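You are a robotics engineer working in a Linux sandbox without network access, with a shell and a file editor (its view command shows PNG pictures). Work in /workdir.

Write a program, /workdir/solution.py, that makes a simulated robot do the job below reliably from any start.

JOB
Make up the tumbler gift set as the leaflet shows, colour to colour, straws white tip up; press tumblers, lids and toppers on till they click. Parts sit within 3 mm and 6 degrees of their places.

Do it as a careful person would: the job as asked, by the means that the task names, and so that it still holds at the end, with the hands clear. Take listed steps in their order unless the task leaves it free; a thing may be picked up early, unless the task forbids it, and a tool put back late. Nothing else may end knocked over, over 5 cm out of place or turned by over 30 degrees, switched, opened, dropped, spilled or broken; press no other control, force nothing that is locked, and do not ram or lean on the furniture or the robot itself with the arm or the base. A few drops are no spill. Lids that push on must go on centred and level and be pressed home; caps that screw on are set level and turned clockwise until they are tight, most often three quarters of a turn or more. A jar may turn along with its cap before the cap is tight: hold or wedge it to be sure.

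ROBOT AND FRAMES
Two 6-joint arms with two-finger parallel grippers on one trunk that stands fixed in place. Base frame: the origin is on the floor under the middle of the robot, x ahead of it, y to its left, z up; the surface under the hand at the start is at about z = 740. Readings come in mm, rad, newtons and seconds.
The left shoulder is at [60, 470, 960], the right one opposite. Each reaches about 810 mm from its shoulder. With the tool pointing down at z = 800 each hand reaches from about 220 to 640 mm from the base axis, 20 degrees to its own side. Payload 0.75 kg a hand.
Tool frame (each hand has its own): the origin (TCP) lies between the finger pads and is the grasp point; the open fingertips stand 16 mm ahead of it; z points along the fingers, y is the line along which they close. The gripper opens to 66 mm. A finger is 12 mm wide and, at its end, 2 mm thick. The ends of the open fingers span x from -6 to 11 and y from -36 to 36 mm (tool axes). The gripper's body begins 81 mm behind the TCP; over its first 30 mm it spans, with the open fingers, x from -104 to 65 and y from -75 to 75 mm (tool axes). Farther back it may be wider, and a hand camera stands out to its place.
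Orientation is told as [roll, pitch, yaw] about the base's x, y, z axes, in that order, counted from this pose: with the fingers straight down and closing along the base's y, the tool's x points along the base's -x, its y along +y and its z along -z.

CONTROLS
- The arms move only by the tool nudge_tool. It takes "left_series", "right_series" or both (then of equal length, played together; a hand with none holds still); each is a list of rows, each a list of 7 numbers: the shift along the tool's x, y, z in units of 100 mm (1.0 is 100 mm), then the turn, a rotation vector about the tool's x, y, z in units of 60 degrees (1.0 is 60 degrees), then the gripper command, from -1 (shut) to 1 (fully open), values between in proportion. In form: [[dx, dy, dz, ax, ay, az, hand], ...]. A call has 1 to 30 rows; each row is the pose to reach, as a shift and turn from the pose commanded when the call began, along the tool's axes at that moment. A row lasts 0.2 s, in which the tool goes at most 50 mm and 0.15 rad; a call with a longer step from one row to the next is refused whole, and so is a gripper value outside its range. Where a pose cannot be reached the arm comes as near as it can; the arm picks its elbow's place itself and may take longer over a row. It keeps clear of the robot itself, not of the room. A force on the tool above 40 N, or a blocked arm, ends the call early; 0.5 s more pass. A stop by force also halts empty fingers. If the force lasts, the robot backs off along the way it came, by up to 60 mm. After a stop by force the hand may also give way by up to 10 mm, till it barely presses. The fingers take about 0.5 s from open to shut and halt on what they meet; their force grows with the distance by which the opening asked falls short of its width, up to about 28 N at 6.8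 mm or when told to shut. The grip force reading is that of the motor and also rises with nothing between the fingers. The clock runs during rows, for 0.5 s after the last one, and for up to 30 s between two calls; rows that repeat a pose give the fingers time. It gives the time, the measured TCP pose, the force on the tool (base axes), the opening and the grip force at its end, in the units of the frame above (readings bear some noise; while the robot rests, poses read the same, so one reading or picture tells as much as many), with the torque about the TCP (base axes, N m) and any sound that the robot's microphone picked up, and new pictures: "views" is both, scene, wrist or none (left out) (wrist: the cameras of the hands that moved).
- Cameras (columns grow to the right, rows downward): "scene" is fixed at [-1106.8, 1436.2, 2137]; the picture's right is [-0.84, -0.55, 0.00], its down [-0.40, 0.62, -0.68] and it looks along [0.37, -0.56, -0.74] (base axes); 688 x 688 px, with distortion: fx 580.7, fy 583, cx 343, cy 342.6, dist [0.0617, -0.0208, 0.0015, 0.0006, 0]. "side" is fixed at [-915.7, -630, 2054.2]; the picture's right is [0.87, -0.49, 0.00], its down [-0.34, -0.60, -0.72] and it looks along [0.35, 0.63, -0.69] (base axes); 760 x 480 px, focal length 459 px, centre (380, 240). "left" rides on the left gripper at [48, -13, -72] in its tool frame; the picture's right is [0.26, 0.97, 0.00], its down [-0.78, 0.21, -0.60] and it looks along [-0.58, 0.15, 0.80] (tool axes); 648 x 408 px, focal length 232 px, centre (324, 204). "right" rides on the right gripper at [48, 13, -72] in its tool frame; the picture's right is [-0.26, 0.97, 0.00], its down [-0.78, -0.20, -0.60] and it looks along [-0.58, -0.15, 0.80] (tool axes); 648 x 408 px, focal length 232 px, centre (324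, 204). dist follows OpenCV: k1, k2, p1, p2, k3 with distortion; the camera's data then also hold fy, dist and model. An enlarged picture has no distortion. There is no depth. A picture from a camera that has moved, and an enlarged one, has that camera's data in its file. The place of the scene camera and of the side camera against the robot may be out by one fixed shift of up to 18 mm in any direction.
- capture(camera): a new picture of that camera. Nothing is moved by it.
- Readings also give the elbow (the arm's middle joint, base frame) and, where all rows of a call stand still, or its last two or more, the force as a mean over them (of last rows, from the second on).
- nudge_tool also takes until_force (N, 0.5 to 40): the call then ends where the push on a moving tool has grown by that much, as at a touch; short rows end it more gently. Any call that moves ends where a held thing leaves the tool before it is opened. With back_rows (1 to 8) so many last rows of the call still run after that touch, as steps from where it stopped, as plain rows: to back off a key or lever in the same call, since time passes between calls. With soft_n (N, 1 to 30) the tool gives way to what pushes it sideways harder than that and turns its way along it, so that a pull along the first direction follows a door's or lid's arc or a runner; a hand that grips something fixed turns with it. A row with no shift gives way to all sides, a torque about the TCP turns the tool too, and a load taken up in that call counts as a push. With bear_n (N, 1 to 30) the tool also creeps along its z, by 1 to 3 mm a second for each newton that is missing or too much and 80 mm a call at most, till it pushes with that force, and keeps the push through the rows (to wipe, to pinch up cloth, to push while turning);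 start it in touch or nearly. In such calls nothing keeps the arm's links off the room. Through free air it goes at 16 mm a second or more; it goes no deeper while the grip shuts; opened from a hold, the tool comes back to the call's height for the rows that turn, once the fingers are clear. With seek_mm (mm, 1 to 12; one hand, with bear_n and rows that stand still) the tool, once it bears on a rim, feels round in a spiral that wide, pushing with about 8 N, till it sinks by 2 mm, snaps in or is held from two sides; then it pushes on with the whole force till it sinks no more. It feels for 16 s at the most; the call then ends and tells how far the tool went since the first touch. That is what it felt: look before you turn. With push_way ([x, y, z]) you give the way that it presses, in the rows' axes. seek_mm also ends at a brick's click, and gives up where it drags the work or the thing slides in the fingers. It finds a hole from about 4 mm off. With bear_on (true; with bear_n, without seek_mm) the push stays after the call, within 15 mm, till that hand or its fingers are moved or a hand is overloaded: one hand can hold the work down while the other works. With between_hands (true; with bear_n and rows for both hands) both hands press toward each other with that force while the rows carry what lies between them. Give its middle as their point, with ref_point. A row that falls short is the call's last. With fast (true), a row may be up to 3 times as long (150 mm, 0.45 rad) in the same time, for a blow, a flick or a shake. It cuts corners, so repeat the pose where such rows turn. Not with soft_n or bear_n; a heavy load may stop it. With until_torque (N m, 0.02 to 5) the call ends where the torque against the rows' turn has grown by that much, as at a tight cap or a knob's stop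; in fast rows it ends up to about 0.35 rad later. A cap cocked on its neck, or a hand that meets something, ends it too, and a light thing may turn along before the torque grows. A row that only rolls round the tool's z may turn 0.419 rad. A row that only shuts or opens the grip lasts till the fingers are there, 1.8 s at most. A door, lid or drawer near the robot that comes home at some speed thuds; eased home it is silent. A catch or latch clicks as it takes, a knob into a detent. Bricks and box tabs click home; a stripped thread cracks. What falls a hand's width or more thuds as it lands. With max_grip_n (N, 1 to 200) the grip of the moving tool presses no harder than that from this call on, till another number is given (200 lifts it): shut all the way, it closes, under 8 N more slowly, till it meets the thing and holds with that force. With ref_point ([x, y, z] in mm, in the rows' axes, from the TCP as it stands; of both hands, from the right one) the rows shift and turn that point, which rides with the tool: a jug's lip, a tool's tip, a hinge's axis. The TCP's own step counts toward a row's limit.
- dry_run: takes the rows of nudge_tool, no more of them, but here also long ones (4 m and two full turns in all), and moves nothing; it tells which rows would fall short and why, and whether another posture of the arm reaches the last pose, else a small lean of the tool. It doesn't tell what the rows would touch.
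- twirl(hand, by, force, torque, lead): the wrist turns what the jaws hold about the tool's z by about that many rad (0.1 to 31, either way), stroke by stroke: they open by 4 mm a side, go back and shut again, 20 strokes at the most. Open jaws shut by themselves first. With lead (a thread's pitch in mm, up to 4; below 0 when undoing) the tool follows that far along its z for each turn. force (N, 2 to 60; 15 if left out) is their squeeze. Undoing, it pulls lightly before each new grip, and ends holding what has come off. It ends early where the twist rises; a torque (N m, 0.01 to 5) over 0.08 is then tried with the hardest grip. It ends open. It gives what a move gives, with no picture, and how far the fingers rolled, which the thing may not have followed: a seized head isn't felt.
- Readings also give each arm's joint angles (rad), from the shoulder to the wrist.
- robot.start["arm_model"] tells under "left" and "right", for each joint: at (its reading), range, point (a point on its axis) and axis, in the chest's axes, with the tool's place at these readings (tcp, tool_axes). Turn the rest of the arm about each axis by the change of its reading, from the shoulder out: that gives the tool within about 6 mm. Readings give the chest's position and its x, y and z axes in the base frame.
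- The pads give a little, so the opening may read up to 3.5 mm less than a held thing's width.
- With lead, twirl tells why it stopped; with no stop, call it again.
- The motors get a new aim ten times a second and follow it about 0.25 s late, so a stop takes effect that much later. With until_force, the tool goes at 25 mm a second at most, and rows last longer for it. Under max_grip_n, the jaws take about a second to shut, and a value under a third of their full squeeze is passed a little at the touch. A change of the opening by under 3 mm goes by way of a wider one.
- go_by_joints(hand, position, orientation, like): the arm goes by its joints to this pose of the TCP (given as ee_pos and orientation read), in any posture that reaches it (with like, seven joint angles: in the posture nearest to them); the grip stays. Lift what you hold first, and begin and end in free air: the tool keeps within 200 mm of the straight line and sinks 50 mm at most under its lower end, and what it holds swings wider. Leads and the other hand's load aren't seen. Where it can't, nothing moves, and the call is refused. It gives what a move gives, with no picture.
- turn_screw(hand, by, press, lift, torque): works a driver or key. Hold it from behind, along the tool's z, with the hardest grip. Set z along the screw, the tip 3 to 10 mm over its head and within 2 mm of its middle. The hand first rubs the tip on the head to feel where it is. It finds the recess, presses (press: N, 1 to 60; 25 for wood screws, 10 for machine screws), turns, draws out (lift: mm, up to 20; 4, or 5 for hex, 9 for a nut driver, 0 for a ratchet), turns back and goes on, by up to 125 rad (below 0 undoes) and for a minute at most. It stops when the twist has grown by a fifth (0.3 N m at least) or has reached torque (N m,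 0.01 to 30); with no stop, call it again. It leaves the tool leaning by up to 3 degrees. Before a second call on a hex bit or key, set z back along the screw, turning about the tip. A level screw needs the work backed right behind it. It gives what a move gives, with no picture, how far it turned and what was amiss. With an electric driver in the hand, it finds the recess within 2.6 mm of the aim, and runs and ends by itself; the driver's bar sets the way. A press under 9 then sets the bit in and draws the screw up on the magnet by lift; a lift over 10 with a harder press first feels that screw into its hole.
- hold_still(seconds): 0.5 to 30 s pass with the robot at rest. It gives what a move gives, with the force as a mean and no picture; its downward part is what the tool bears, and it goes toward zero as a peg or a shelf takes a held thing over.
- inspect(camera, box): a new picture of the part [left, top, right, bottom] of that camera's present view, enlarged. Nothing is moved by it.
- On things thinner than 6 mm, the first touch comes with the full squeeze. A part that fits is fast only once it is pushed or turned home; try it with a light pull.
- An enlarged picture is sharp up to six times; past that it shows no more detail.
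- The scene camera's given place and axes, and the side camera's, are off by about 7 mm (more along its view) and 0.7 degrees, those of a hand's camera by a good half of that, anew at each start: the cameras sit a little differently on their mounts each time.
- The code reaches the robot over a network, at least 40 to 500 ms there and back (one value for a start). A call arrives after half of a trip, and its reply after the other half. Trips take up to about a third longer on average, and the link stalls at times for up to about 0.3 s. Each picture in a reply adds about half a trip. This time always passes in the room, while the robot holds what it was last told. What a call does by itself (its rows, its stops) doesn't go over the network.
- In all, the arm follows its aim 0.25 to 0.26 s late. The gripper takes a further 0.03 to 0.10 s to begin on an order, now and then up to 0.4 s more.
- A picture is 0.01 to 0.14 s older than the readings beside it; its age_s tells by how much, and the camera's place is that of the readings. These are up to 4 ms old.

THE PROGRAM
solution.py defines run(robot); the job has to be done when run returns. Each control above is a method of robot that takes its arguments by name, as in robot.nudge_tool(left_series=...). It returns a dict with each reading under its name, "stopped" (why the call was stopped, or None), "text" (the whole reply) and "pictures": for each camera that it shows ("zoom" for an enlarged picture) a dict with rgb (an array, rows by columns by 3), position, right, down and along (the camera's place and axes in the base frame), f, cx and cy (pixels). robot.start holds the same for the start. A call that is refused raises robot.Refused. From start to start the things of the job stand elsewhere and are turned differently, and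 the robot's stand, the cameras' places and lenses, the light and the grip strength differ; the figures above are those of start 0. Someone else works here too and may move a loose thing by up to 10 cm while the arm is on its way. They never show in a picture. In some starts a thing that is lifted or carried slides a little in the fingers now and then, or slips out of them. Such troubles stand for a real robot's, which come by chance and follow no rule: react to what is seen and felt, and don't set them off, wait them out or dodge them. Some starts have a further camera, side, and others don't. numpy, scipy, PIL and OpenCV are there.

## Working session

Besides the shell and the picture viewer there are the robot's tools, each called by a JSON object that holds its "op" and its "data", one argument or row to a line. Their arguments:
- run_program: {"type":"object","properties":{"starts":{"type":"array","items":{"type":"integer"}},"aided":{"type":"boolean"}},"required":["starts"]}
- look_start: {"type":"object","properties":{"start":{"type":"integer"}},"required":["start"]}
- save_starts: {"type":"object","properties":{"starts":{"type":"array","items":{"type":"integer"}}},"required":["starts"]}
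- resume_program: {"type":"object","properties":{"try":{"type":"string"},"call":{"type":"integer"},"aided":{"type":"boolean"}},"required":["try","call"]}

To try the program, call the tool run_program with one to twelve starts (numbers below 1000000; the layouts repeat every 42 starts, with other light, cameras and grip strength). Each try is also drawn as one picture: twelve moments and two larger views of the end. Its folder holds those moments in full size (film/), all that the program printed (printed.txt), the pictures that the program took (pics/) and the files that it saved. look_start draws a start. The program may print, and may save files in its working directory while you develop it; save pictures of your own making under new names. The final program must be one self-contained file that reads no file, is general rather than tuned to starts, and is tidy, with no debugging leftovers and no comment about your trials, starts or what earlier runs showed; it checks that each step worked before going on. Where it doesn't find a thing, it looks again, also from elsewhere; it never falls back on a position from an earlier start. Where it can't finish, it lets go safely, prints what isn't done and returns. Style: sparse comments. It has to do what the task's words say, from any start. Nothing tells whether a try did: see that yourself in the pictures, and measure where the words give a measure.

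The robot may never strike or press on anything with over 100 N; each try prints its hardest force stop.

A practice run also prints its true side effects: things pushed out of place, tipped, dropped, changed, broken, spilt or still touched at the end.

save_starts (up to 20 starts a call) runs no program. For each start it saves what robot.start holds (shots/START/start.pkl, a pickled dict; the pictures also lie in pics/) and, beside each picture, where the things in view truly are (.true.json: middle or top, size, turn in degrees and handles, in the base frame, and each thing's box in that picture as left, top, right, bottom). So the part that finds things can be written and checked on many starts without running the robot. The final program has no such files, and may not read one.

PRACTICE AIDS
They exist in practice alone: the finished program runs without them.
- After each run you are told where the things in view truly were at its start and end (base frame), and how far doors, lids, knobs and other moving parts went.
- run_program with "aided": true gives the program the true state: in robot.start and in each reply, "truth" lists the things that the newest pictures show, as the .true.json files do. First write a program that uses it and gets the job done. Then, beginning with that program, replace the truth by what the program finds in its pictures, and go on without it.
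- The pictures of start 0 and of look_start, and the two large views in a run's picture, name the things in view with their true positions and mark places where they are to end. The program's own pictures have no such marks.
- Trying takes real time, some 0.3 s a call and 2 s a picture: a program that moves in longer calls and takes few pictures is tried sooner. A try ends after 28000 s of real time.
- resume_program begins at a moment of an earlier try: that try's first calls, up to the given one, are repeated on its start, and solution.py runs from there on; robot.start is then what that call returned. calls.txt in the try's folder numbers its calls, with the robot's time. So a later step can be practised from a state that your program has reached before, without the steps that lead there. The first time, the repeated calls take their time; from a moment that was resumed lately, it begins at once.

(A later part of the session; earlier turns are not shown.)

```bash
cd /workdir; cat dev/src/7_plan*; cat dev/src/6_scout*
```

```text
# ---------------------------------------------------------------- choosing how to take hold

# seat: height of the part's underside on what takes it; entry: how far it goes into that;
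# width: what the jaws meet; berth: their opening about it; press: the force that clicks it on;
# tips: how high the fingertips stay on a standing part; least: how high they must be to put it on;
# fallen: where along its axis a part that does not stand is gripped.
Handling = namedtuple('Handling', 'onto seat entry width berth press mass tips least fallen')
HANDLING = {
    'boot': Handling('stand', 22, 8, 60, 66, 0, 0.03, [14], 9, [13, 18]),
    'tumbler': Handling('boot', 4, 22, 53, 66, 16, 0.15, [104], 40, [45, 80]),
    'lid': Handling('tumbler', 122, 8, 54, 66, 16, 0.02, [10.8], 5.5, [13.2]),
    'straw': Handling('lid', -110, 128, 8, 30, 0, 0.0, [146, 106], 131, [152, 132, 112, 80, 45, 12]),
    'topper': Handling('straw', 155, 10, 23, 44, 12, 0.0, [11], 2, [16]),
}
TILTS = np.arange(-70, 70.1, 10) * DEG
ATTITUDES = Rotation.random(2500, random_state=0).as_matrix()

# A grip is the hand's tilt against the part's axis and the height of the grasp point on that axis.
Grips = namedtuple('Grips', 'tilt height')
Hold = namedtuple('Hold', 'arm height R skew', defaults=(0.0,))
Plan = namedtuple('Plan', 'cost hold spot meeting taker', defaults=(None, None, None, None))


def overhang(tilt):
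    """How far the fingertips reach below the grasp point."""
    return 4 * np.cos(tilt) + 5.5 * abs(np.sin(tilt))


def about_grip(points, R, height):
    """Points of a hand in the frame of the part that it holds."""
    return (points - GRIP) @ np.swapaxes(R, -1, -2) + UP * np.asarray(height)[..., None, None]


def grips_on(thing, standing=True):
    handling = HANDLING[thing.kind]
    choices = (TILTS, handling.tips) if standing else (YAWS, handling.fallen)
    tilt, height = (a.ravel() for a in np.meshgrid(*choices))
    height = height + standing * overhang(tilt)
    body = about_grip(block_points(1), attitude(0, tilt), height)
    beyond = abs(body[..., 2] - thing.height / 2) - thing.height / 2
    clear = np.maximum(norm(body[..., :2]) - thing.radius, beyond).min(1) > 12
    return Grips(tilt[clear], height[clear])


def grip_cost(thing, grips):
    """How ill each grip suits standing the part up and putting it on."""
    tilt = grips.tilt / DEG
    if thing.kind == 'straw':
        cost = np.where(tilt < 0, 2 + abs(tilt) / 25, ((tilt - 15) / 30) ** 2)
    else:
        cost = ((tilt - 10) / 22) ** 2
    high = grips.height - overhang(grips.tilt) >= HANDLING[thing.kind].least
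    return np.where(high & (abs(tilt) < (76 if thing.kind == 'straw' else 66)), cost, np.inf)


def rise(point, R, gap, floor):
    """How far a grasp point must be raised for the fingertips to stay on top of the floor."""
    return np.maximum(floor - 0.7 - point[..., 2] - (R[..., 2, :] @ (finger_points(gap)[:20] - GRIP).T).min(-1), 0)


class Planner(Scout):
    """Picks the arm and its grip for each part, and a change of grip where one will not do."""

    def base_of(self, thing):
        return self.stand if thing.kind == 'boot' else self.parts[HANDLING[thing.kind].onto, thing.colour]

    def mouth(self, thing):
        """The middle of the opening or tip at which the part goes onto its base."""
        base, handling = self.base_of(thing), HANDLING[thing.kind]
        p, R = self.world.pose(base)
        x = next(piece.x for piece in base.pieces if base is not self.stand or piece.paint == thing.colour)
        return p + R @ [x, 0, handling.seat + handling.entry]

    def seat(self, thing):
        """Where the middle of the part's underside belongs."""
        return self.mouth(thing) - UP * HANDLING[thing.kind].entry

    def grip_of(self, thing):
        p, R = self.world.local(thing)
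        return Grips(np.array([np.arctan2(-R[0, 2], -R[2, 2])]), np.array([(GRIP - p) @ R[:, 2]]))

    def awkwardness(self, arm, points, R, gap, lifts, ignore):
        """Cost of each grasp point and attitude of the hand; inf where it cannot be taken."""
        cost = np.zeros(R.shape[:-2])
        for lift in lifts:
            q = self.world.joints(arm, points + lift - R @ GRIP, R)
            effort = strain(q)
            fit = np.isfinite(cost + effort)
            cost[~fit] = np.inf
            if not fit.any():
                break
            chain = self.world.chain(arm, q[fit])
            fingers, body, links = placed(chain, finger_points(gap)), placed(chain, arm.body), link_points(chain)
            near = distances(fingers, self.blocks(ignore)).min(-1)
            rest = np.minimum(self.clearance(body, [t for t in ignore if not t.seated]).min(-1),
                              self.clearance(links).min(-1) - LINK_RADIUS)
            tight = (8 * ramp(near, 10, 1) ** 2 + 10 * ramp(rest, 22, 4) ** 2
                     + 4 * ramp(self.terrain.clearance(fingers).min(-1), 6, -12)
                     + 8 * ramp(self.terrain.clearance(body).min(-1), 25, -25))
            cost[fit] = np.where((near > 1) & (rest > 4), np.maximum(cost[fit], effort[fit] + tight), np.inf)
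        return cost

    def ground_costs(self, arm, thing, grips, foot, axes=np.eye(3), floor=0.0, skew=0.0):
        """Costs, by grip and yaw, of holding a part that rests with these axes on `foot`."""
        berth = HANDLING[thing.kind].berth
        R = spin(2, skew) @ axes @ attitude(YAWS, grips.tilt[:, None])
        points = foot + axes[:, 2] * grips.height[:, None, None]
        raised, roll = rise(points, R, berth, floor), abs(R[..., 2, 1])
        fit = (raised < 3) & (roll < 0.2)
        cost = np.where(fit, raised + 8 * roll + abs(skew) / (5 * DEG), np.inf)
        cost[fit] += self.awkwardness(arm, (points + raised[..., None] * UP)[fit], R[fit], berth, (0, 50 * UP), (thing,))
        return cost

    def seat_costs(self, arm, thing, grips):
        handling = HANDLING[thing.kind]
        ignore = (thing,) if thing.kind == 'boot' else (thing, self.base_of(thing))
        return self.awkwardness(arm, self.seat(thing) + UP * grips.height[:, None, None],
                                attitude(YAWS, grips.tilt[:, None]), min(handling.width + 12, OPEN),
                                (0, (handling.entry + 28) * UP), ignore)

    def choices(self, thing):
        """The grips to be had on a part as it lies or is held, and for each arm their costs and holds."""
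        if thing.holder:
            grips = self.grip_of(thing)
            return grips, {arm: (np.array([0 if arm is thing.holder else np.inf]), [None]) for arm in self.arms}
        foot, R = self.world.pose(thing)
        standing = self.world.stands(thing)
        grips, axes, options = grips_on(thing, standing), np.eye(3) if standing else frame(R[:, 2]), {}
        foot = foot + (R[:, 2] - axes[:, 2]) * grips.height[0]
        # The closing jaws turn a small lying part square, so they may come askew to it.
        skews = np.array([0, -20, 20, -40, 40] if thing.radius < 15 and abs(axes[2, 2]) < 0.6 else [0]) * DEG
        R = np.hstack([spin(2, skew) @ axes @ attitude(YAWS, grips.tilt[:, None]) for skew in skews])
        floor = self.world.solid(thing)[:, 2].min()
        for arm in self.arms:
            costs = np.hstack([self.ground_costs(arm, thing, grips, foot, axes, floor, skew) for skew in skews])
            for hold in thing.tried:
                costs += 2.5 * (hold.arm is arm) * ramp((R * hold.R).sum((-1, -2)), 2.4, 3)
            options[arm] = costs.min(1), [Hold(arm, grips.height[i], R[i, k], skews[k // len(YAWS)])
                                          for i, k in enumerate(costs.argmin(1))]
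        return grips, options

    def free_spots(self, thing, rating, count):
        """The best rated places where a part can stand on bare ground with room about it."""
        spots = Terrain.SPOTS.reshape(-1, 3)
        room = distances(spots, [block._replace(top=np.inf) for block in self.blocks([thing])]) - thing.radius
        bare = self.terrain.bare_around().ravel() - thing.radius
        cost = np.where((room > 14) & (bare > 7), rating(spots) + 3 * ramp(room, 60, 14) + ramp(bare, 25, 7), np.inf)
        found = []
        while len(found) < count and np.isfinite(cost.min()):
            found.append(spots[cost.argmin()])
            cost[norm(spots - found[-1]) < 45] = np.inf
        return found

    @contextmanager
    def foresight(self, thing):
        """Imagine that the parts which go before this one are on the stand already."""
        world = self.world
        earlier = {part: (part.p, part.R, part.holder) for part in self.parts.values()
                   if KINDS.index(part.kind) < KINDS.index(thing.kind) and not part.seated and not thing.counts['steps']}
        x, P = world.x.copy(), world.P.copy()
        try:
            for part in earlier:
                world.put(part, self.seat(part), np.eye(3), [0] * 6)
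            yield
        finally:
            world.x, world.P = x, P
            for part, state in earlier.items():
                part.p, part.R, part.holder = state

    def onward(self, thing):
        """For each arm, the cost of putting a part on with each grip that it offers standing."""
        grips = grips_on(thing)
        return {arm: self.seat_costs(arm, thing, grips).min(1) + grip_cost(thing, grips) for arm in self.arms}

    def way_out(self, thing):
        """A plan that moves a part ahead of its turn, if the growing set would shut it in."""
        with self.foresight(thing):
            grips, options = self.choices(thing)
            later = min((costs + grip_cost(thing, grips)).min() for costs, _ in options.values())
            onward = self.onward(thing)
        plans = self.relays(thing, *self.choices(thing), onward) if later > 7 else []
        DBG.note(f'  later {thing} {later:.1f}', np.array([plan.cost for plan in plans]))  #D
        return min((plan for plan in plans if plan.cost < later - 1), key=lambda plan: plan.cost, default=None)

    def plan(self, thing):
        grips, options = self.choices(thing)
        plans = []
        for arm, (costs, holds) in options.items():
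            total = costs + self.seat_costs(arm, thing, grips).min(1) + grip_cost(thing, grips)
            plans.append(Plan(total.min(), holds[total.argmin()]))
        for detours, beyond in ((self.relays, 8), (self.handovers, 8 if thing.kind == 'straw' else 22)):
            if min(plan.cost for plan in plans) > beyond + 4 * thing.counts['regrips']:
                plans += [plan._replace(cost=plan.cost + 4 * thing.counts['regrips'])
                          for plan in detours(thing, grips, options, self.onward(thing))]
        best = min(plans, key=lambda plan: plan.cost)
        if not np.isfinite(best.cost):
            raise Mishap(f'the {thing} is out of reach')
        return best

    def relays(self, thing, grips, options, onward):
        """Plans that stand the part on the bench on the way and take it anew."""
        if thing.kind == 'straw':
            return []
        leaning = grip_cost(thing, grips)
        first = min(self.arms, key=lambda arm: (options[arm][0] + leaning).min())
        second = min(self.arms, key=lambda arm: onward[arm].min())
        costs, holds = options[first]

        def stretch(spots):
            return sum(np.maximum(norm((spots - shoulder(arm.side))[:, :2]) - 530, 0) ** 2 for arm in (first, second)) / 3000

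        plans = []
        for spot in self.free_spots(thing, stretch, 8 * np.isfinite(costs + leaning).any()):
            out = costs + leaning + self.ground_costs(first, thing, grips, spot).min(1)
            with self.foresight(thing):
                on = (onward[second] + self.ground_costs(second, thing, grips_on(thing), spot).min(1)).min()
            plans.append(Plan(2 + max(out.min(), on) + 0.4 * min(out.min(), on), holds[out.argmin()], spot))
        return plans

    def handovers(self, thing, grips, options, onward):
        """Plans that pass the part from hand to hand in the air."""
        plans, fresh = [], grips_on(thing)
        for giver, (costs, holds) in options.items():
            again = grip_cost(thing, fresh)
            if thing.kind == 'straw' and np.isfinite(costs).any():
                again = np.array([(self.crowding(self.other(giver), thing, Grips(*grip), fresh).min(1) + onward[giver]).min()
                                  for grip in zip(*fresh)])
            later = np.minimum(onward[self.other(giver)], 14 + again)
            given = {i: Grips(grips.tilt[i], grips.height[i]) for i in np.argsort(costs)[:60] if costs[i] < np.inf}
            pairs = {i: self.crowding(giver, thing, grip, fresh) + later[:, None] for i, grip in given.items()}
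            meetings = self.meetings(giver, thing) if given else None
            for i in sorted(given, key=lambda i: 0.5 * costs[i] + pairs[i].min())[:16]:
                plan = self.meet(giver, thing, given[i], fresh, pairs[i], *meetings)
                plans.append(plan._replace(cost=2 + 0.5 * costs[i] + plan.cost, hold=holds[i]))
        return plans

    def meetings(self, giver, thing):
        """Costs, grasp points and attitudes with which an arm can hold a part out to the other."""
        spots = np.array(list(itertools.product((300, 380, 460), (-70, 0, 70), (850, 930, 1030))), float)
        room = np.minimum(self.clearance(spots, [thing]), self.terrain.clearance(spots))
        cost = np.where(room > 55, (spots[:, 2] - 850) / 120, np.inf)[:, None]
        cost = cost + 0.6 * strain(inverse(giver.side, spots[:, None] - ATTITUDES @ GRIP, ATTITUDES))
        spot, turn = np.nonzero(cost < 5)
        keep = np.random.default_rng(0).permutation(len(spot))[:1500]
        spots, R = spots[spot[keep]], ATTITUDES[turn[keep]]
        cost = self.awkwardness(giver, spots, R, HANDLING[thing.kind].berth, (0, -80 * R[..., 2]), [thing])
        cost = 0.6 * cost + (spots[:, 2] - 850) / 120
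        return cost[cost < 6], spots[cost < 6], R[cost < 6]

    def crowding(self, giver, thing, given, fresh):
        """Cost of a second hand on a held part, by its grip and its yaw about the part."""
        fingers, taker = finger_points(HANDLING[thing.kind].berth), self.other(giver)
        trees = [cKDTree(about_grip(points, attitude(0, given.tilt), given.height)) for points in (fingers, giver.body)]
        R, spare = attitude(YAWS, fresh.tilt[:, None]), np.inf
        for points, margins in ((fingers, (8, 20)), (taker.body, (20, 26))):
            points = about_grip(points, R, fresh.height[:, None])
            for tree, margin in zip(trees, margins):
                spare = np.minimum(spare, tree.query(points, distance_upper_bound=margin + 12)[0].min(-1) - margin)
        return np.where(spare > 0, 4 * ramp(spare, 12, 0), np.inf)

    def meet(self, giver, thing, given, fresh, pairs, costs, spots, R):
        """The best meeting of the hands for one grip of the giver."""
        taker, berth = self.other(giver), HANDLING[thing.kind].berth
        grip, yaw = np.unravel_index(np.argsort(pairs, axis=None)[:min(np.isfinite(pairs).sum(), 40)], pairs.shape)
        if not len(grip) or not len(costs):
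            return Plan(np.inf)
        axes = (R @ attitude(0, given.tilt).T)[:, None]
        points = spots[:, None] + axes[..., 2] * (fresh.height[grip] - given.height)[:, None]
        taking = axes @ attitude(YAWS[yaw], fresh.tilt[grip])
        ends = spots[:, None] + axes[..., 2] * (np.linspace(0, thing.height, 5) - given.height)[:, None]
        costs = costs + 10 * ramp(self.clearance(ends, [thing]).min(1) - thing.radius, 30, 0)
        costs = costs[:, None] + pairs[grip, yaw]
        rough = costs + 0.6 * strain(inverse(taker.side, points - taking @ GRIP, taking))
        best = np.unravel_index(np.argsort(rough, axis=None)[:60], rough.shape)
        total = costs[best] + 0.6 * self.awkwardness(taker, points[best], taking[best], berth,
                                                     (0, -80 * taking[best][..., 2]), [thing])
        i, k = (index[total.argmin()] for index in best)
        return Plan(total.min(), meeting=(spots[i], R[i]), taker=Hold(taker, fresh.height[grip[k]], taking[i, k]))


# ---------------------------------------------------------------- looking for the parts

KINDS = ('boot', 'tumbler', 'lid', 'straw', 'topper')

# Where the survey looks: x, y outward from the middle of the bench, heading outward and slope.
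MIDDLE = 70.0
SURVEY = ((620, 30, -20, 65), (390, 0, -30, 65), (400, 130, 0, 50), (380, 380, 45, 50), (390, 260, -15, 65),
          (620, 270, -8, 65), (560, 330, 0, 50), (620, 510, 8, 65), (390, 510, 10, 65), (400, 400, -35, 50))

Audition = namedtuple('Audition', 'merit middle axis state')


def overhead(heading, slope, distance):
    return lambda h, s, reach, gaze: ((wrapped(h - heading) / 0.35) ** 2 + ((s - slope) / 0.16) ** 2
                                      + ((reach - distance) / 60) ** 2 + ((gaze - 0.3) / 0.1) ** 2)


def sideways(heading, slope, avoid):
    return lambda h, s, reach, gaze: (7 * np.cos(h - heading) ** 2 + ((s - slope) / 0.2) ** 2
                                      + ((reach - 210) / 80) ** 2 + ((gaze - 0.5) / 0.25) ** 2
                                      + sum(3 * ramp(abs(wrapped(h - old)), 0.6, 0.15) for old in avoid))


class Scout(Pilot):
    """Finds the stand and the parts, at the start and whenever one is not where it was."""

    def __init__(self, robot):
        super().__init__(robot)
        self.stand = self.world.add('stand', COLOURS)
        self.parts = {(kind, colour): self.world.add(kind, colour) for kind in KINDS for colour in COLOURS}
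        self.sockets = {colour: self.world.add('socket', colour) for colour in COLOURS}
        self.first_views, self.first_scene = [], []

    def glance(self, arm, point, wish, subjects=()):
        """A picture of a point, if the arm is free and can get one."""
        if self.held(arm):
            return []
        self.park(self.other(arm))
        q = self.vantage(arm, point, wish)[1]
        if q is None:
            return []
        arm.jaws = OPEN
        self.travel(arm, q)
        view = self.picture(arm, subjects)
        DBG.look(self, view, [])  #D
        return [view]

    def sweep(self, turn=0.0):
        views = []
        for arm in self.arms:
            for x, y, heading, slope in SURVEY:
                wish = overhead(-arm.side * (heading + turn) * DEG, slope * DEG, 370 + 4 * (65 - slope))
                views += self.glance(arm, np.array([x, MIDDLE - arm.side * y, TABLE]), wish)
        return views

    def revisit(self, views, count):
        """Fit what is known to earlier pictures, then place their cameras by the result."""
        for view in views:
            self.world.drift(view.arm, view.q, 400)
            self.world.aim(view)
            self.align(view, count)
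        for view in views:
            self.world.drift(view.arm, view.q, 4000)
            self.world.aim(view)

    def place_stand(self, views):
        world, stand = self.world, self.stand
        sightings = [find_stand(view) for view in views]
        order = np.argsort([-sighting[0] for sighting in sightings])
        score, colours, middle, yaw = sightings[order[0]]
        if score > 0.4:
            stand.colour, stand.pieces = colours, pieces_of('stand', colours)
            world.put(stand, np.r_[middle[:2], TABLE], spin(2, yaw), [30, 30, 0.1, 0.05, 0.05, 6])
            self.revisit([views[i] for i in order], 1)

    def identify(self, views, things, sure=0.3):
        """Place the things that the pictures show standing, the clearest first; return the doubtful ones."""
        world, doubtful = self.world, {}
        for least in (0.52, sure, sure):
            solids = self.solids()
            for thing in [thing for thing in things if thing.p is None]:
                field = votes(views, thing.kind, thing.colour, solids)
                for other in world.known():
                    if not other.holder and other.kind != 'socket':
                        field[norm((GROUND - world.pose(other)[0])[..., :2]) < 0.8 * (other.radius + thing.radius)] = 0
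                score, spot = doubtful[thing] = peaks(field, 1)[0]
                if score > (least if thing.kind == 'tumbler' else least + 0.1):
                    DBG.note(f'  found {thing} {score:.2f}', spot)  #D
                    world.put(thing, spot, np.eye(3), [4, 4, 2, 1, 1, 0])
                    if thing.kind == 'straw':
                        world.tie(self.sockets[thing.colour], thing, spot, [0.5, 0.5, 0.5, 0, 0, 0])
        self.revisit(views, 8)
        return {thing: spot for thing, (score, spot) in doubtful.items() if thing.p is None and score > 0.1}

    def solids(self, margin=0.0):
        return [self.world.solid(thing, margin) for thing in self.world.known() if not thing.holder]

    def circle(self, point, distance=380.0, subjects=()):
        """Pictures of a point from several sides."""
        free = sorted((arm for arm in self.arms if not self.held(arm)), key=lambda arm: norm(point - shoulder(arm.side)))
        sides = [(arm, turn) for arm in free[:1] for turn in (-65, 0, 65)]
        sides += [(arm, 0) for arm in free[1:] if norm(point - shoulder(arm.side)) < 560 + distance]
        slope = (55 if point[2] < TABLE + 100 else 35) * DEG
        return [view for arm, turn in sides for view in self.glance(
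            arm, point, overhead(bearing(point - shoulder(arm.side)) + turn * DEG, slope, distance), subjects)]

    def survey(self):
        world, things = self.world, list(self.parts.values())
        for arm in self.arms:
            world.find_mount(world.view(arm, self.robot.start['pictures'][arm.name]))
            self.driver.jump(arm, self.raised(arm, arm.q, CRUISE))
        views = []
        for turn in (0, 30):
            views += self.sweep(turn)
            if self.stand.p is None:
                self.place_stand(views)
            if self.stand.p is None:
                continue
            for thing, spot in self.identify(views, things).items():
                closer = self.circle(spot)
                self.revisit(closer, 4)
                self.identify(closer, [thing], 0.22)
            if all(thing.p is not None for thing in things):
                break
        if self.stand.p is None:
            raise Mishap('the gift stand was not found')
        self.terrain = Terrain.carved(views, self.solids(4))
        self.first_views, self.first_scene = views, world.scene()

    def sightings(self, thing, views, near):
        """Where the pictures show a part's colour that was not there at first, the likeliest place first."""
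        traces, voxels = Traces(thing, views, near, self.world.scene()), Terrain.VOXELS[:, :, :40] - [48, 0, 0]
        share = traces.share(voxels, 5)
        shown = (share > 0.6) & (np.minimum(*(norm((voxels - shoulder(side))[..., :2]) for side in (-1, 1))) < 740)
        if any(other is thing for other, *_ in self.first_scene):
            shown[shown] = Traces(thing, self.first_views, near, self.first_scene).share(voxels[shown], 7) < 0.6
        resting = [blob for blob in blobs(voxels, share * shown) if self.clearance(blob).min() < 10 + thing.radius]
        found = [(rating - min(norm((middle - near)[:2]) / 2000, 0.2), middle, axis)
                 for blob in resting[:4] for rating, middle, axis in traces.poses(blob)[:1]]
        DBG.note('  sightings', *[f'{r:.2f} {m} {a}' for r, m, a in found])  #D
        return [(middle, axis) for rating, middle, axis in sorted(found, key=lambda pose: -pose[0]) if rating > 0.33]

    def audition(self, thing, views, middle, axis):
        """Fit a part to pictures from one starting pose; return the merit and the filter's state."""
        world, fits = self.world, []
        before = world.x, world.P
        world.x, world.P = world.x.copy(), world.P.copy()
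        world.put(thing, middle - axis * thing.height / 2, frame(axis), [3, 3, 3] + [min(8, 300 / thing.height)] * 3,
                  pivot=thing.height / 2)
        for view in views * 2:
            world.drift(view.arm, view.q, 400)
            fits.append(world.fit(view, thing))
        fits = fits[len(views):]
        merit = sum(fit.seen * max(2 * fit.share - 1, -0.3) for fit in fits)
        merit += 12 * axis[2] - 10 * max(TABLE - 5 - world.solid(thing)[:, 2].min(), 0)
        if thing.kind == 'boot':
            merit += 30 * sum(openness(view, *world.pose(thing)) for view in views)
        DBG.note(f'  pose merit {merit:.0f}', world.point(thing, thing.height / 2), world.pose(thing)[1][:, 2], [f'{f.seen} {f.share:.2f}' for f in fits])  #D
        result = Audition(merit * (sum(map(matches, fits)) > 1), world.point(thing, thing.height / 2),
                          world.pose(thing)[1][:, 2], (world.x, world.P, thing.p, thing.R))
        (world.x, world.P), thing.p = before, None
        return result

    def adopt(self, thing, views, poses):
        """Give a part whichever of these poses its outline fits best, if any; a lying one is also tried end for end."""
        trials = [self.audition(thing, views, middle, axis) for _, middle, axis in poses]
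        for again in (True, True, False):
            best = max(trials, key=lambda trial: trial.merit)
            if again and best.merit > 0 and best.axis[2] < 0.9:
                trials += [self.audition(thing, views, best.middle, way * best.axis) for way in (1, -1)]
        if best.merit > 0:
            self.world.x, self.world.P, thing.p, thing.R = best.state

    def scrutinise(self, thing, views, middle, axis):
        """Take close pictures of a sighting and settle from them how the part lies."""
        ends = middle + np.outer([-0.5, 0.5], axis) * thing.height
        closer = self.circle(middle, 200 + thing.height / 2, surround(ends, thing.radius + 20))
        self.revisit(closer, 3)
        around = middle + np.outer(np.linspace(-0.2, 0.2, 9), axis) * thing.height
        self.adopt(thing, closer, Traces(thing, closer + views, middle, self.world.scene()).poses(around))

    def search(self, thing, top=0.0):
        """Look for a thing about where it was, then all over the bench."""
        near = self.world.pose(self.stand)[0] if thing.last is None else np.r_[thing.last[:2], TABLE]
        self.cautions = [Block(*near[:2], max(top, TRAY_FLOOR + thing.height) + 30, 150)]
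        try:
            for pictures in (lambda: self.circle(near), self.sweep):
                views = pictures()
                self.revisit(views, 4)
                if views and thing is self.stand:
                    self.place_stand(views)
                elif views:
                    for rank, (middle, axis) in enumerate(self.sightings(thing, views, near)[:2]):
                        thing.last = thing.last if rank else middle
                        if thing.p is None:
                            self.scrutinise(thing, views, middle, axis)
                if thing.p is not None:
                    DBG.located(self, thing)  #D
                    return
        finally:
            self.cautions = []
        raise Mishap(f'the {thing} was not found')
```

```bash
cd /workdir; cat dev/src/4_motion*; cat dev/src/3_find*
```

```text
# ---------------------------------------------------------------- moving the soft arms

# A joint rests anywhere in a band about its command: it sags under load and sticks by friction.
GIVE = np.array([23.0, 3.0, 2.5, 16.0, 7.5, 18.0]) / 1000
STICK = np.array([4.7, 4.3, 6.0, 1.7, 3.3, 3.6]) / 1000
STICK_PER_LOAD = np.array([0.0, 1.3, 0.0, 0.0, 0.0, 0.0]) / 1000
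STIFFNESS = np.array([43.0, 265.0, 227.0, 10.0, 37.0, 10.0])
OPEN = 66.0


class Mishap(Exception):
    """A step did not work; the job takes stock and tries again."""


class Arm:
    def __init__(self, name, start):
        self.name, self.side = name, -1 if name == 'left' else 1
        self.balance = white_balance(start['pictures'][name]['rgb'])
        self.read(start)
        self.command = self.q.copy()
        self.in_step = False
        self.jaws = OPEN
        self.payload = 0.0
        self.trim = np.zeros((2, 6))
        self.body = block_points(self.side)

    def read(self, reply):
        coarse = np.array(reply[self.name + '_joint angles'], float)[[0, 1, 3, 4, 5, 6]]
        R = Rotation.from_euler('xyz', reply[self.name + '_orientation']).as_matrix() @ DOWN
        fine = inverse(self.side, np.array(reply[self.name + '_ee_pos'], float), R)
        self.q = fine if abs(fine - coarse).max() < 0.02 else coarse
        self.gap = float(reply[self.name + '_finger_gap'])

    def aim_for(self, q, way):
        """The command that brings the joints to q when they go the given way (0: at rest)."""
        load = gravity(self.side, q, self.payload)
        half = STICK + STICK_PER_LOAD * abs(load) + (self.trim[1] - self.trim[0]) / 2
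        return q - GIVE * load + self.trim.mean(0) + way * np.maximum(half, 0.001)

    def learn(self, q, way):
        miss = np.clip(q - self.q, -0.006, 0.006)
        self.trim += miss * np.where(way == np.array([[-1], [1]]), 0.2, 0.03) * (way != 0)
        self.trim = np.clip(self.trim, -0.03, 0.03)


def eased(count):
    return (1 - np.cos(np.linspace(0, np.pi, count + 1)[1:])) / 2


def strides(side, path, reach, turn):
    """The length of each step of a joint path, as a share of the allowed shift or turn."""
    chain = forward(side, path)
    turns = norm(rotvec(np.swapaxes(chain.R[:-1], 1, 2) @ chain.R[1:]))
    return np.max([norm(np.diff(chain.p, axis=0)) / reach, turns / turn,
                   abs(np.diff(path, axis=0)).max(1) / (1.2 * turn)], 0)


def swept(side, a, b, speed):
    """Rows from a to b by the joints, starting and ending gently."""
    length = strides(side, np.linspace(a, b, 9), 40 * speed, 0.135).max() * 8
    count = int(length) + 3
    pace = np.minimum(np.minimum(np.arange(count) + 1, count - np.arange(count) - 0.5) / 2.5, 1)
    return a + np.outer(np.cumsum(pace) / pace.sum(), b - a)


class Driver:
    """Plays joint paths through the robot's Cartesian rows."""

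    def __init__(self, robot):
        self.robot = robot
        self.arms = [Arm(name, robot.start) for name in ('left', 'right')]
        self.clicked = False

    def call(self, control, **arguments):
        try:
            reply = getattr(self.robot, control)(**arguments)
        except self.robot.Refused as refusal:
            raise Mishap(f'{control} was refused: {refusal}')
        if 'left_ee_pos' in reply:
            for arm in self.arms:
                arm.read(reply)
        self.clicked |= 'snap' in reply['text'] or 'click' in reply['text']
        return reply

    def lose_step(self):
        """A stop resets the commands of both arms."""
        for arm in self.arms:
            arm.command, arm.in_step = arm.q.copy(), False

    def play(self, arm, commands):
        path = np.vstack([arm.command, commands])
        parts = np.ceil(strides(arm.side, path, 47.0, 0.143) + 1e-6).astype(int)
        path = np.vstack([np.linspace(a, b, n + 1)[1:] for a, b, n in zip(path, path[1:], parts)])
        for chunk in np.array_split(path, (len(path) + 29) // 30):
            start, chain = forward(arm.side, arm.command), forward(arm.side, chunk)
            rows = np.c_[(chain.p - start.p) @ start.R / 100, rotvec(start.R.T @ chain.R) / (60 * DEG),
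                         np.full(len(chunk), arm.jaws / 33 - 1)]
            reply = self.call('nudge_tool', **{arm.name + '_series': rows.tolist()})
            arm.command = chunk[-1]
            if reply['stopped'] or 'out of reach' in reply['text']:
                self.lose_step()
                raise Mishap(f'the {arm.name} arm was stopped: {reply["stopped"] or "out of reach"}')

    def follow(self, arm, path, free=True):
        """Bring the readings along a joint path, leading each joint by its friction."""
        steps = np.diff(np.vstack([arm.q, path]), axis=0)
        way = np.sign(steps) * (abs(steps).sum(0) > 0.0004) * (abs(steps) > 1e-6)
        commands = arm.aim_for(path, way)
        before = arm.q  #D
        self.play(arm, np.vstack([commands, commands[-1], arm.aim_for(path[-1], 0)]))
        DBG.servo(arm, before, path, way, commands, free)  #D
        if free:
            arm.learn(path[-1], way[-1])

    def jump(self, arm, q):
        """An absolute move, which also tells for certain what the arm is commanded to."""
        command = arm.aim_for(q, 0)
        chain = forward(arm.side, command)
        reply = self.call('go_by_joints', hand=arm.name, position=chain.p.tolist(),
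                          orientation=Rotation.from_matrix(chain.R @ DOWN).as_euler('xyz').tolist(),
                          like=np.insert(command, 2, 0).tolist())
        arm.command, arm.in_step = command, True
        if reply['stopped']:
            self.lose_step()

    def grip(self, arm, jaws, rows=3):
        arm.jaws = float(np.clip(jaws, 0, OPEN))
        self.play(arm, np.tile(arm.command, (rows, 1)))

    def push(self, arm, forces):
        """Bear straight down with one force after another until something clicks."""
        q = arm.q.copy()
        chain = forward(arm.side, q)
        lever = levers(arm.side, chain, chain.p)
        yielding = lever / 1000 / STIFFNESS[:, None]
        lead = arm.aim_for(q, np.tanh(-yielding[:, 2] * forces[0] / 0.003))
        for force in forces:
            self.play(arm, np.linspace(arm.command, lead - force * yielding[:, 2], 4)[[1, 2, 3, 3, 3]])
            aside = (forward(arm.side, arm.q).p - chain.p) * [1, 1, 0]
            DBG.note('  pushed', aside, DBG.force(arm))  #D
            if self.clicked:
                break
            lead -= 0.8 * yielding @ np.linalg.solve(lever.T @ yielding, aside)


# ---------------------------------------------------------------- keeping clear

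# An upright box with rounded corners; a cylinder has no half sizes.
Block = namedtuple('Block', 'x y top radius yaw half_x half_y', defaults=(0.0, 0.0, 0.0))
TRUNK = [Block(-20, 0, 852, 0, 0, 210, 600)] + [Block(*shoulder(side)[:2], 1010, 65) for side in (-1, 1)]
LINK_RADIUS = 38.0


def distances(points, blocks):
    """Distance of each point from the nearest block."""
    nearest = np.full(points.shape[:-1], np.inf)
    low, high = points.reshape(-1, 3).min(0), points.reshape(-1, 3).max(0)
    for b in blocks:
        size = b.radius + np.hypot(b.half_x, b.half_y) + 70
        if low[2] > b.top + 70 or (low[:2] - size > b[:2]).any() or (high[:2] + size < b[:2]).any():
            continue
        local = abs((points[..., :2] - b[:2]) @ spin(2, b.yaw)[:2, :2])
        aside = norm(np.maximum(local - [b.half_x, b.half_y], 0)) - b.radius
        nearest = np.minimum(nearest, np.maximum(aside, points[..., 2] - b.top))
    return nearest


def placed(chain, points):
    return chain.p[..., None, :] + points @ np.swapaxes(chain.R, -1, -2)


def link_points(chain):
    """Centres of balls that cover the forearm."""
    shares = np.linspace(0, 1, 8)[:, None]
    return chain.wrist[..., None, :] * (1 - shares) + chain.elbow[..., None, :] * shares




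# ---------------------------------------------------------------- finding things

CELL = 3.0
GROUND = np.stack(np.meshgrid(np.arange(252, 828, CELL), np.arange(-660, 780, CELL), TABLE + 2, indexing='ij'), -1)[:, :, 0]


def arcs(radius, heights, start, stop, count):
    angles = np.linspace(start, stop, count) * DEG
    return [(radius * np.cos(a), radius * np.sin(a), z) for a in angles for z in heights]


def drum(radius, foot, top):
    return {'paint': arcs(radius, [foot + 3], -60, 60, 5) + arcs(radius - 3, [top], 90, 270, 5) + [(radius / 2, 0, top)],
            'other': arcs(radius + 3.5, [foot - 1], -80, 80, 5) + arcs(radius + 3.5, [top], 100, 260, 5)}


# What points about a standing part look like; x is towards the camera.
PROBES = {
    'ring': {'paint': arcs(33.5, [27], 0, 330, 12), 'wood': arcs(43, [21], -105, 105, 8)},
    'boot': drum(30, 0, 26),
    'lid': drum(27, 8, 18),
    'topper': drum(10, 3, 20),
    'tumbler': {'paint': arcs(26.5, [15, 45, 75, 110], -45, 45, 3), 'dark': arcs(17, [130], 0, 300, 6),
                'other': arcs(34, [0], -50, 50, 3) + arcs(34, [30, 70, 110], -90, 90, 2)},
    'straw': {'paint': arcs(1, range(40, 141, 20), 0, 0, 1),
              'other': arcs(9, range(40, 141, 25), -90, 90, 2) + [(0, 0, 160), (7, 0, 10)]},
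}


def unclaimed(view, solids):
    """The part of a picture that the known things do not cover."""
    covered = np.zeros(view.free.shape, np.uint8)
    for solid in solids:
        if view.depth(solid).min() > 20:
            cv2.fillConvexPoly(covered, cv2.convexHull(np.rint(view.project(solid)).astype(np.int32)), 1)
    return 1 - cv2.dilate(covered, np.ones((3, 3))).astype(np.float32)


def evidence(view, kind, colour, solids=()):
    """For each spot of the table: how well the part would fit the picture there, and how well it is seen."""
    clear = unclaimed(view, solids)
    paint = view.field('swirl' if kind == 'tumbler' else colour, colour, 0.7)
    pictures = {'paint': cv2.dilate(paint, np.ones((3, 3))) if kind == 'ring' else paint, 'other': 1 - paint,
                'wood': view.tint('wood'), 'dark': ramp(view.image.max(2), 130, 90)}
    middle = GROUND + UP * np.mean(PROBES[kind]['paint'], 0)[2]
    ray = middle - view.p
    weight = view.read(clear, middle) * np.minimum(350 / norm(ray), 1) ** 2
    if kind in ('tumbler', 'straw'):
        weight *= ramp(norm(unit(ray)[..., :2]), 0.2, 0.6)
    likely = view.read(np.maximum(cv2.dilate(paint, np.ones((9, 9))), (kind == 'ring') * pictures['wood']), middle) > 0.3
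    spots = GROUND[likely][:, None]
    turned = np.swapaxes(spin(2, bearing(view.p - spots[:, 0])), 1, 2)
    score = likely.astype(np.float32)
    for look, points in PROBES[kind].items():
        points = spots + np.array(points, float) @ turned
        seen = view.read(clear, points).mean(1)
        score[likely] *= ramp(view.read(clear * pictures[look], points).mean(1) / np.maximum(seen, 0.7), 0.15, 1)
        weight[likely] *= seen
    return score, weight


def votes(views, kind, colour, solids):
    total, weights = 0, 0.25
    for view in views:
        score, weight = evidence(view, kind, colour, solids)
        weight = cv2.blur(weight, (3, 3))
        total += weight * (0.8 * cv2.dilate(score, np.ones((3, 3))) + 0.2 * cv2.blur(score, (3, 3)))
        weights += weight
    return total / weights


def peaks(field, count):
    found, field = [], field.copy()
    for _ in range(count):
        at = np.unravel_index(field.argmax(), field.shape)
        found.append((field[at], GROUND[at]))
        field[norm(GROUND - GROUND[at]) < 30] = 0
    return found


def find_stand(view):
    """Score, colours in order, middle and yaw of the best row of three rings in a picture."""
    rings = {colour: peaks(cv2.blur(evidence(view, 'ring', colour)[0], (3, 3)), 2) for colour in COLOURS}
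    best = 0.0, None, None, None
    for k in range(3):
        colours = COLOURS[k:] + COLOURS[:k]
        for (a, first), (b, middle), (c, last) in itertools.product(*(rings[colour] for colour in colours)):
            askew = norm((first + last) / 2 - middle) / 20 + abs(norm(last - first) - 2 * RING_PITCH) / 70
            score = (a * b * c) ** (1 / 3) * (1 - askew ** 2)
            if score > best[0]:
                best = score, colours, (first + middle + last) / 3, bearing(last - first)
    return best


def surround(points, reach):
    return (np.reshape(points, (-1, 1, 3)) + reach * np.vstack([np.eye(3), -np.eye(3)])).reshape(-1, 3)


class Traces:
    """What some pictures show of one part's colour, apart from the things that are known."""

    def __init__(self, thing, views, point, scene):
        self.thing, self.layers = thing, []
        alike = [p + piece_points(piece, 2) @ R.T for other, (p, R), _ in scene for piece in other.pieces
                 if piece.paint == thing.colour or piece.paint == 'swirl' and other.colour == thing.colour]
        solids = [solid for *_, solid in scene]
        for view in views:
            telling = unclaimed(view, alike)
            gap = {'tumbler': 30, 'lid': 48}.get(thing.kind, 0) * view.f / max(norm(point - view.p), 150)
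            paint = closed(view.tint(thing.colour) * telling, gap)
            telling *= np.maximum(unclaimed(view, solids), paint)
            self.layers.append((view, paint * telling, telling))

    def share(self, points, blur=0, normals=None, pool=()):
        """How far the pictures agree that points have the colour."""
        hits, seen = 0, 0.5
        for view, paint, telling in self.layers:
            facing = 1 if normals is None else ((view.p - points) * normals).sum(-1) > 0
            paint = np.minimum(cv2.dilate(paint, np.ones((blur, blur))), telling) if blur else paint
            hits, seen = hits + facing * view.read(paint, points), seen + facing * view.read(telling, points)
        return hits.sum(pool) / seen.sum(pool)

    def rays(self, blob):
        """Origins and directions of lines of sight through the patches of colour that lie over a blob."""
        origins, rays, reach = [], [], self.thing.height + self.thing.radius
        for view, paint, _ in self.layers:
            patches = ndimage.label(ndimage.binary_dilation(paint > 0.5, iterations=2))[0] * (paint > 0.5)
            touched = np.unique(view.read(patches, surround(blob, self.thing.radius / 2)))
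            rows, columns = np.nonzero(np.isin(patches, touched[touched > 0]))
            sight = unit(np.c_[(np.c_[columns, rows] - view.centre) / view.f, np.ones(len(rows))]) @ view.R.T
            sight = sight[norm(np.cross(blob.mean(0) - view.p, sight)) < reach]
            rays += list(np.random.default_rng(0).permutation(sight)[:min(len(sight) // 4, 70)])
            origins += [view.p] * (len(rays) - len(origins))
        return np.reshape(origins, (-1, 3)), np.reshape(rays, (-1, 3))

    def rate(self, middles, axes, origins, rays):
        """How well the part would lie within its colour, and cover it, at each of these middles and axes."""
        thing, turned = self.thing, np.swapaxes(frame(axes), 1, 2)
        pieces = [piece for piece in thing.pieces if piece.paint in (thing.colour, 'swirl')]
        body = np.vstack([piece_points(piece._replace(foot=piece.foot + 1.5, top=piece.top - 1.5),
                                       -2 - piece.bevel_top / 2, 8, int(piece.top - piece.foot) // 20 + 2)
                          for piece in pieces])
        feet = middles - axes * thing.height / 2
        points = feet[:, None] + body @ turned
        inside = self.share(points, 0, body * [1, 1, 0] @ turned if thing.kind == 'tumbler' else None, 1)
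        covered = np.any([np.isfinite(entries(origins - feet[:, None], rays, axes[:, None], 0, piece.radius + 1.5,
                                              piece.foot - 1, piece.top + 1)) for piece in pieces], 0)
        lowest = points[..., 2].min(1)
        return (inside * (0.3 + 0.7 * covered.sum(1) / max(len(rays), 1))
                - 0.05 * abs(axes[:, 2]) * norm(axes[:, :2]) - ramp(lowest, TABLE - 3, TABLE - 25))

    def poses(self, blob):
        """Ratings, middles and axes of the part within a blob of points, for each way that it may lie."""
        chance, found, size = np.random.default_rng(0), [], self.thing.height
        longest, sights = np.linalg.svd(blob - blob.mean(0), full_matrices=False)[2][0], self.rays(blob)
        for facing in np.vstack([UP, -UP, longest, -longest, spin(2, np.arange(6) * np.pi / 3)[..., 0]]):
            middles = (blob.mean(0) + blob[chance.integers(len(blob), size=10)]) / 2
            axes = np.tile(facing, (10, 1))
            for noise in 0.7 ** np.arange(8):
                shifts, turns = chance.normal(size=(2, 10, 16, 3)) * noise * (np.arange(16) > 0)[:, None]
                slides = axes[:, None] * chance.normal(size=(10, 16, 1)) * noise * size / 8
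                middles = (middles[:, None] + 6 * shifts + slides).reshape(-1, 3)
                axes = unit(axes[:, None] + turns * min(0.2, 20 / size)).reshape(-1, 3)
                ratings = self.rate(middles, axes, *sights) - (axes @ facing < 0.7)
                best = np.argsort(-ratings)[:10]
                middles, axes = middles[best], axes[best]
            found.append((ratings.max(), middles.mean(0), unit(axes.mean(0))))
        found.sort(key=lambda pose: -pose[0])
        found = [pose for i, pose in enumerate(found) if pose[0] > found[0][0] - 0.1
                 and all(pose[2] @ earlier[2] < 0.94 for earlier in found[:i])][:5]
        for rating, middle, axis in found[:]:
            rest = np.r_[middle[:2], TABLE + 2 + (size / 2 if abs(axis[2]) > 0.7 else self.thing.radius)]
            square = unit(axis * (UP if abs(axis[2]) > 0.7 else 1 - UP))
            if 3 < norm(rest - middle) + norm(square - axis) * size / 2 < 8 + size / 5:
                found.append((rating, rest, square))
        return found


def openness(view, p, R):
    """How far a picture bears out which end of a boot is open: the closed end is evenly shaded."""
    facing = unit(view.p - p - 13 * R[:, 2]) @ R[:, 2]
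    spokes = spin(2, np.arange(24) * np.pi / 12)[:, None, :, 0] * np.arange(0, 26, 1.5)[:, None]
    shades = view.read(cv2.GaussianBlur(view.image.mean(2), (0, 0), 1), p + (spokes + 26 * (facing > 0) * UP) @ R.T)
    return facing * np.clip(np.median(np.ptp(np.log(shades + 1), axis=1)) / 0.04 - 2, -1, 1) * shades.all(1).mean()


def blobs(voxels, field):
    """The connected parts of a field as arrays of their strongest points, the strongest first."""
    labels = ndimage.label(field, np.ones((3, 3, 3)))[0][field > 0]
    voxels, field = voxels[field > 0], field[field > 0]
    parts = [(field[labels == k], voxels[labels == k]) for k in np.flatnonzero(np.bincount(labels) > 3)]
    return [points[values > values.max() - 0.12] for values, points in sorted(parts, key=lambda part: -part[0].max())]


def cores(mask, gap, width):
    """The stretches of a mask that are so wide, once its narrow gaps are closed."""
    return ndimage.maximum_filter(ndimage.minimum_filter(ndimage.maximum_filter(mask, gap), gap + width - 1), width)


class Terrain:
    """Whatever else is on the table, as heights over a grid."""

    STEP = 2 * CELL
    SPOTS = GROUND[::2, ::2]
    LEVELS = TABLE + 2 + STEP * np.arange(56)
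    VOXELS = (SPOTS[:, :, None] + np.outer(LEVELS - LEVELS[0], UP)).astype(np.float32)

    def __init__(self, heights, bare):
        self.heights, self.bare = heights, bare
        solid = self.LEVELS <= heights[..., None]
        self.distances = self.STEP * (ndimage.distance_transform_edt(~solid) - ndimage.distance_transform_edt(solid))

    def bare_around(self):
        """How far the ground is bare about each spot."""
        return self.STEP * ndimage.distance_transform_edt(np.pad(self.bare, 1))[1:-1, 1:-1]

    def clearance(self, points):
        cells = np.moveaxis(points - self.SPOTS[0, 0], -1, 0) / self.STEP
        beside = np.maximum(-cells[0], 0) * self.STEP
        return ndimage.map_coordinates(self.distances, cells, order=1, mode='nearest') + beside - self.STEP / 2

    @classmethod
    def unseen(cls):
        return cls(np.where(cls.SPOTS[..., 0] > 620, TABLE + 300, TABLE + 190), np.zeros(cls.SPOTS.shape[:2], bool))

    @classmethod
    def carved(cls, views, solids):
        """Bare ground shows no edges; on the rest, things rise as far as the pictures agree on colour or black."""
        voxels, marked, seen, edged = cls.VOXELS, 0, 0, 0
        for view in views:
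            image, clear = cv2.GaussianBlur(view.image, (0, 0), 0.8), unclaimed(view, solids) * view.free
            high, light = image.max(2), np.percentile(image.mean(2), 90)
            ink = (np.ptp(image, axis=2) > 0.25 * high + 8) | (high < 0.28 * light)
            edges = np.hypot(*np.gradient(np.log(image.mean(2) + 10))) > 0.035
            layers = np.dstack([clear, clear * ndimage.maximum_filter(ink, 3), clear * (ink | edges)])
            depth, uv = view.depth(voxels), view.project(voxels).reshape(len(voxels), -1, 2)
            shown = sample(layers, uv).reshape(voxels.shape) * (ramp(depth, 750, 450) * (depth > 40))[..., None]
            seen, marked, edged = seen + shown[..., 0], marked + shown[..., 1], edged + shown[:, :, 0, 2]
        taken = np.zeros(edged.shape, np.uint8)
        for solid in solids:
            cells = np.rint((solid - cls.SPOTS[0, 0])[:, 1::-1] / cls.STEP).astype(np.int32)
            cv2.fillConvexPoly(taken, cv2.convexHull(cells), 1)
        busy = (edged > 0.3 * seen[:, :, 0] - 0.1) & ~ndimage.binary_dilation(taken, iterations=2)
        bulky = cores(busy, 3, 9)
        solid = (ndimage.uniform_filter(1.0 * (marked > 0.72 * seen + 0.5), 2) > 0.6) & bulky[..., None]
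        heights = np.where(solid, cls.LEVELS, cls.LEVELS[0]).max(2).clip(max=TABLE + 240)
        tall = ndimage.maximum_filter(np.where(heights > TABLE + 110, heights + 20, 0), (13, 23)) * cores(busy, 7, 9)
        heights = np.max([ndimage.maximum_filter(heights, 3) * bulky, tall, TABLE + 2 + 6 * busy], 0)
        return cls(heights, heights < TABLE + 3)
```

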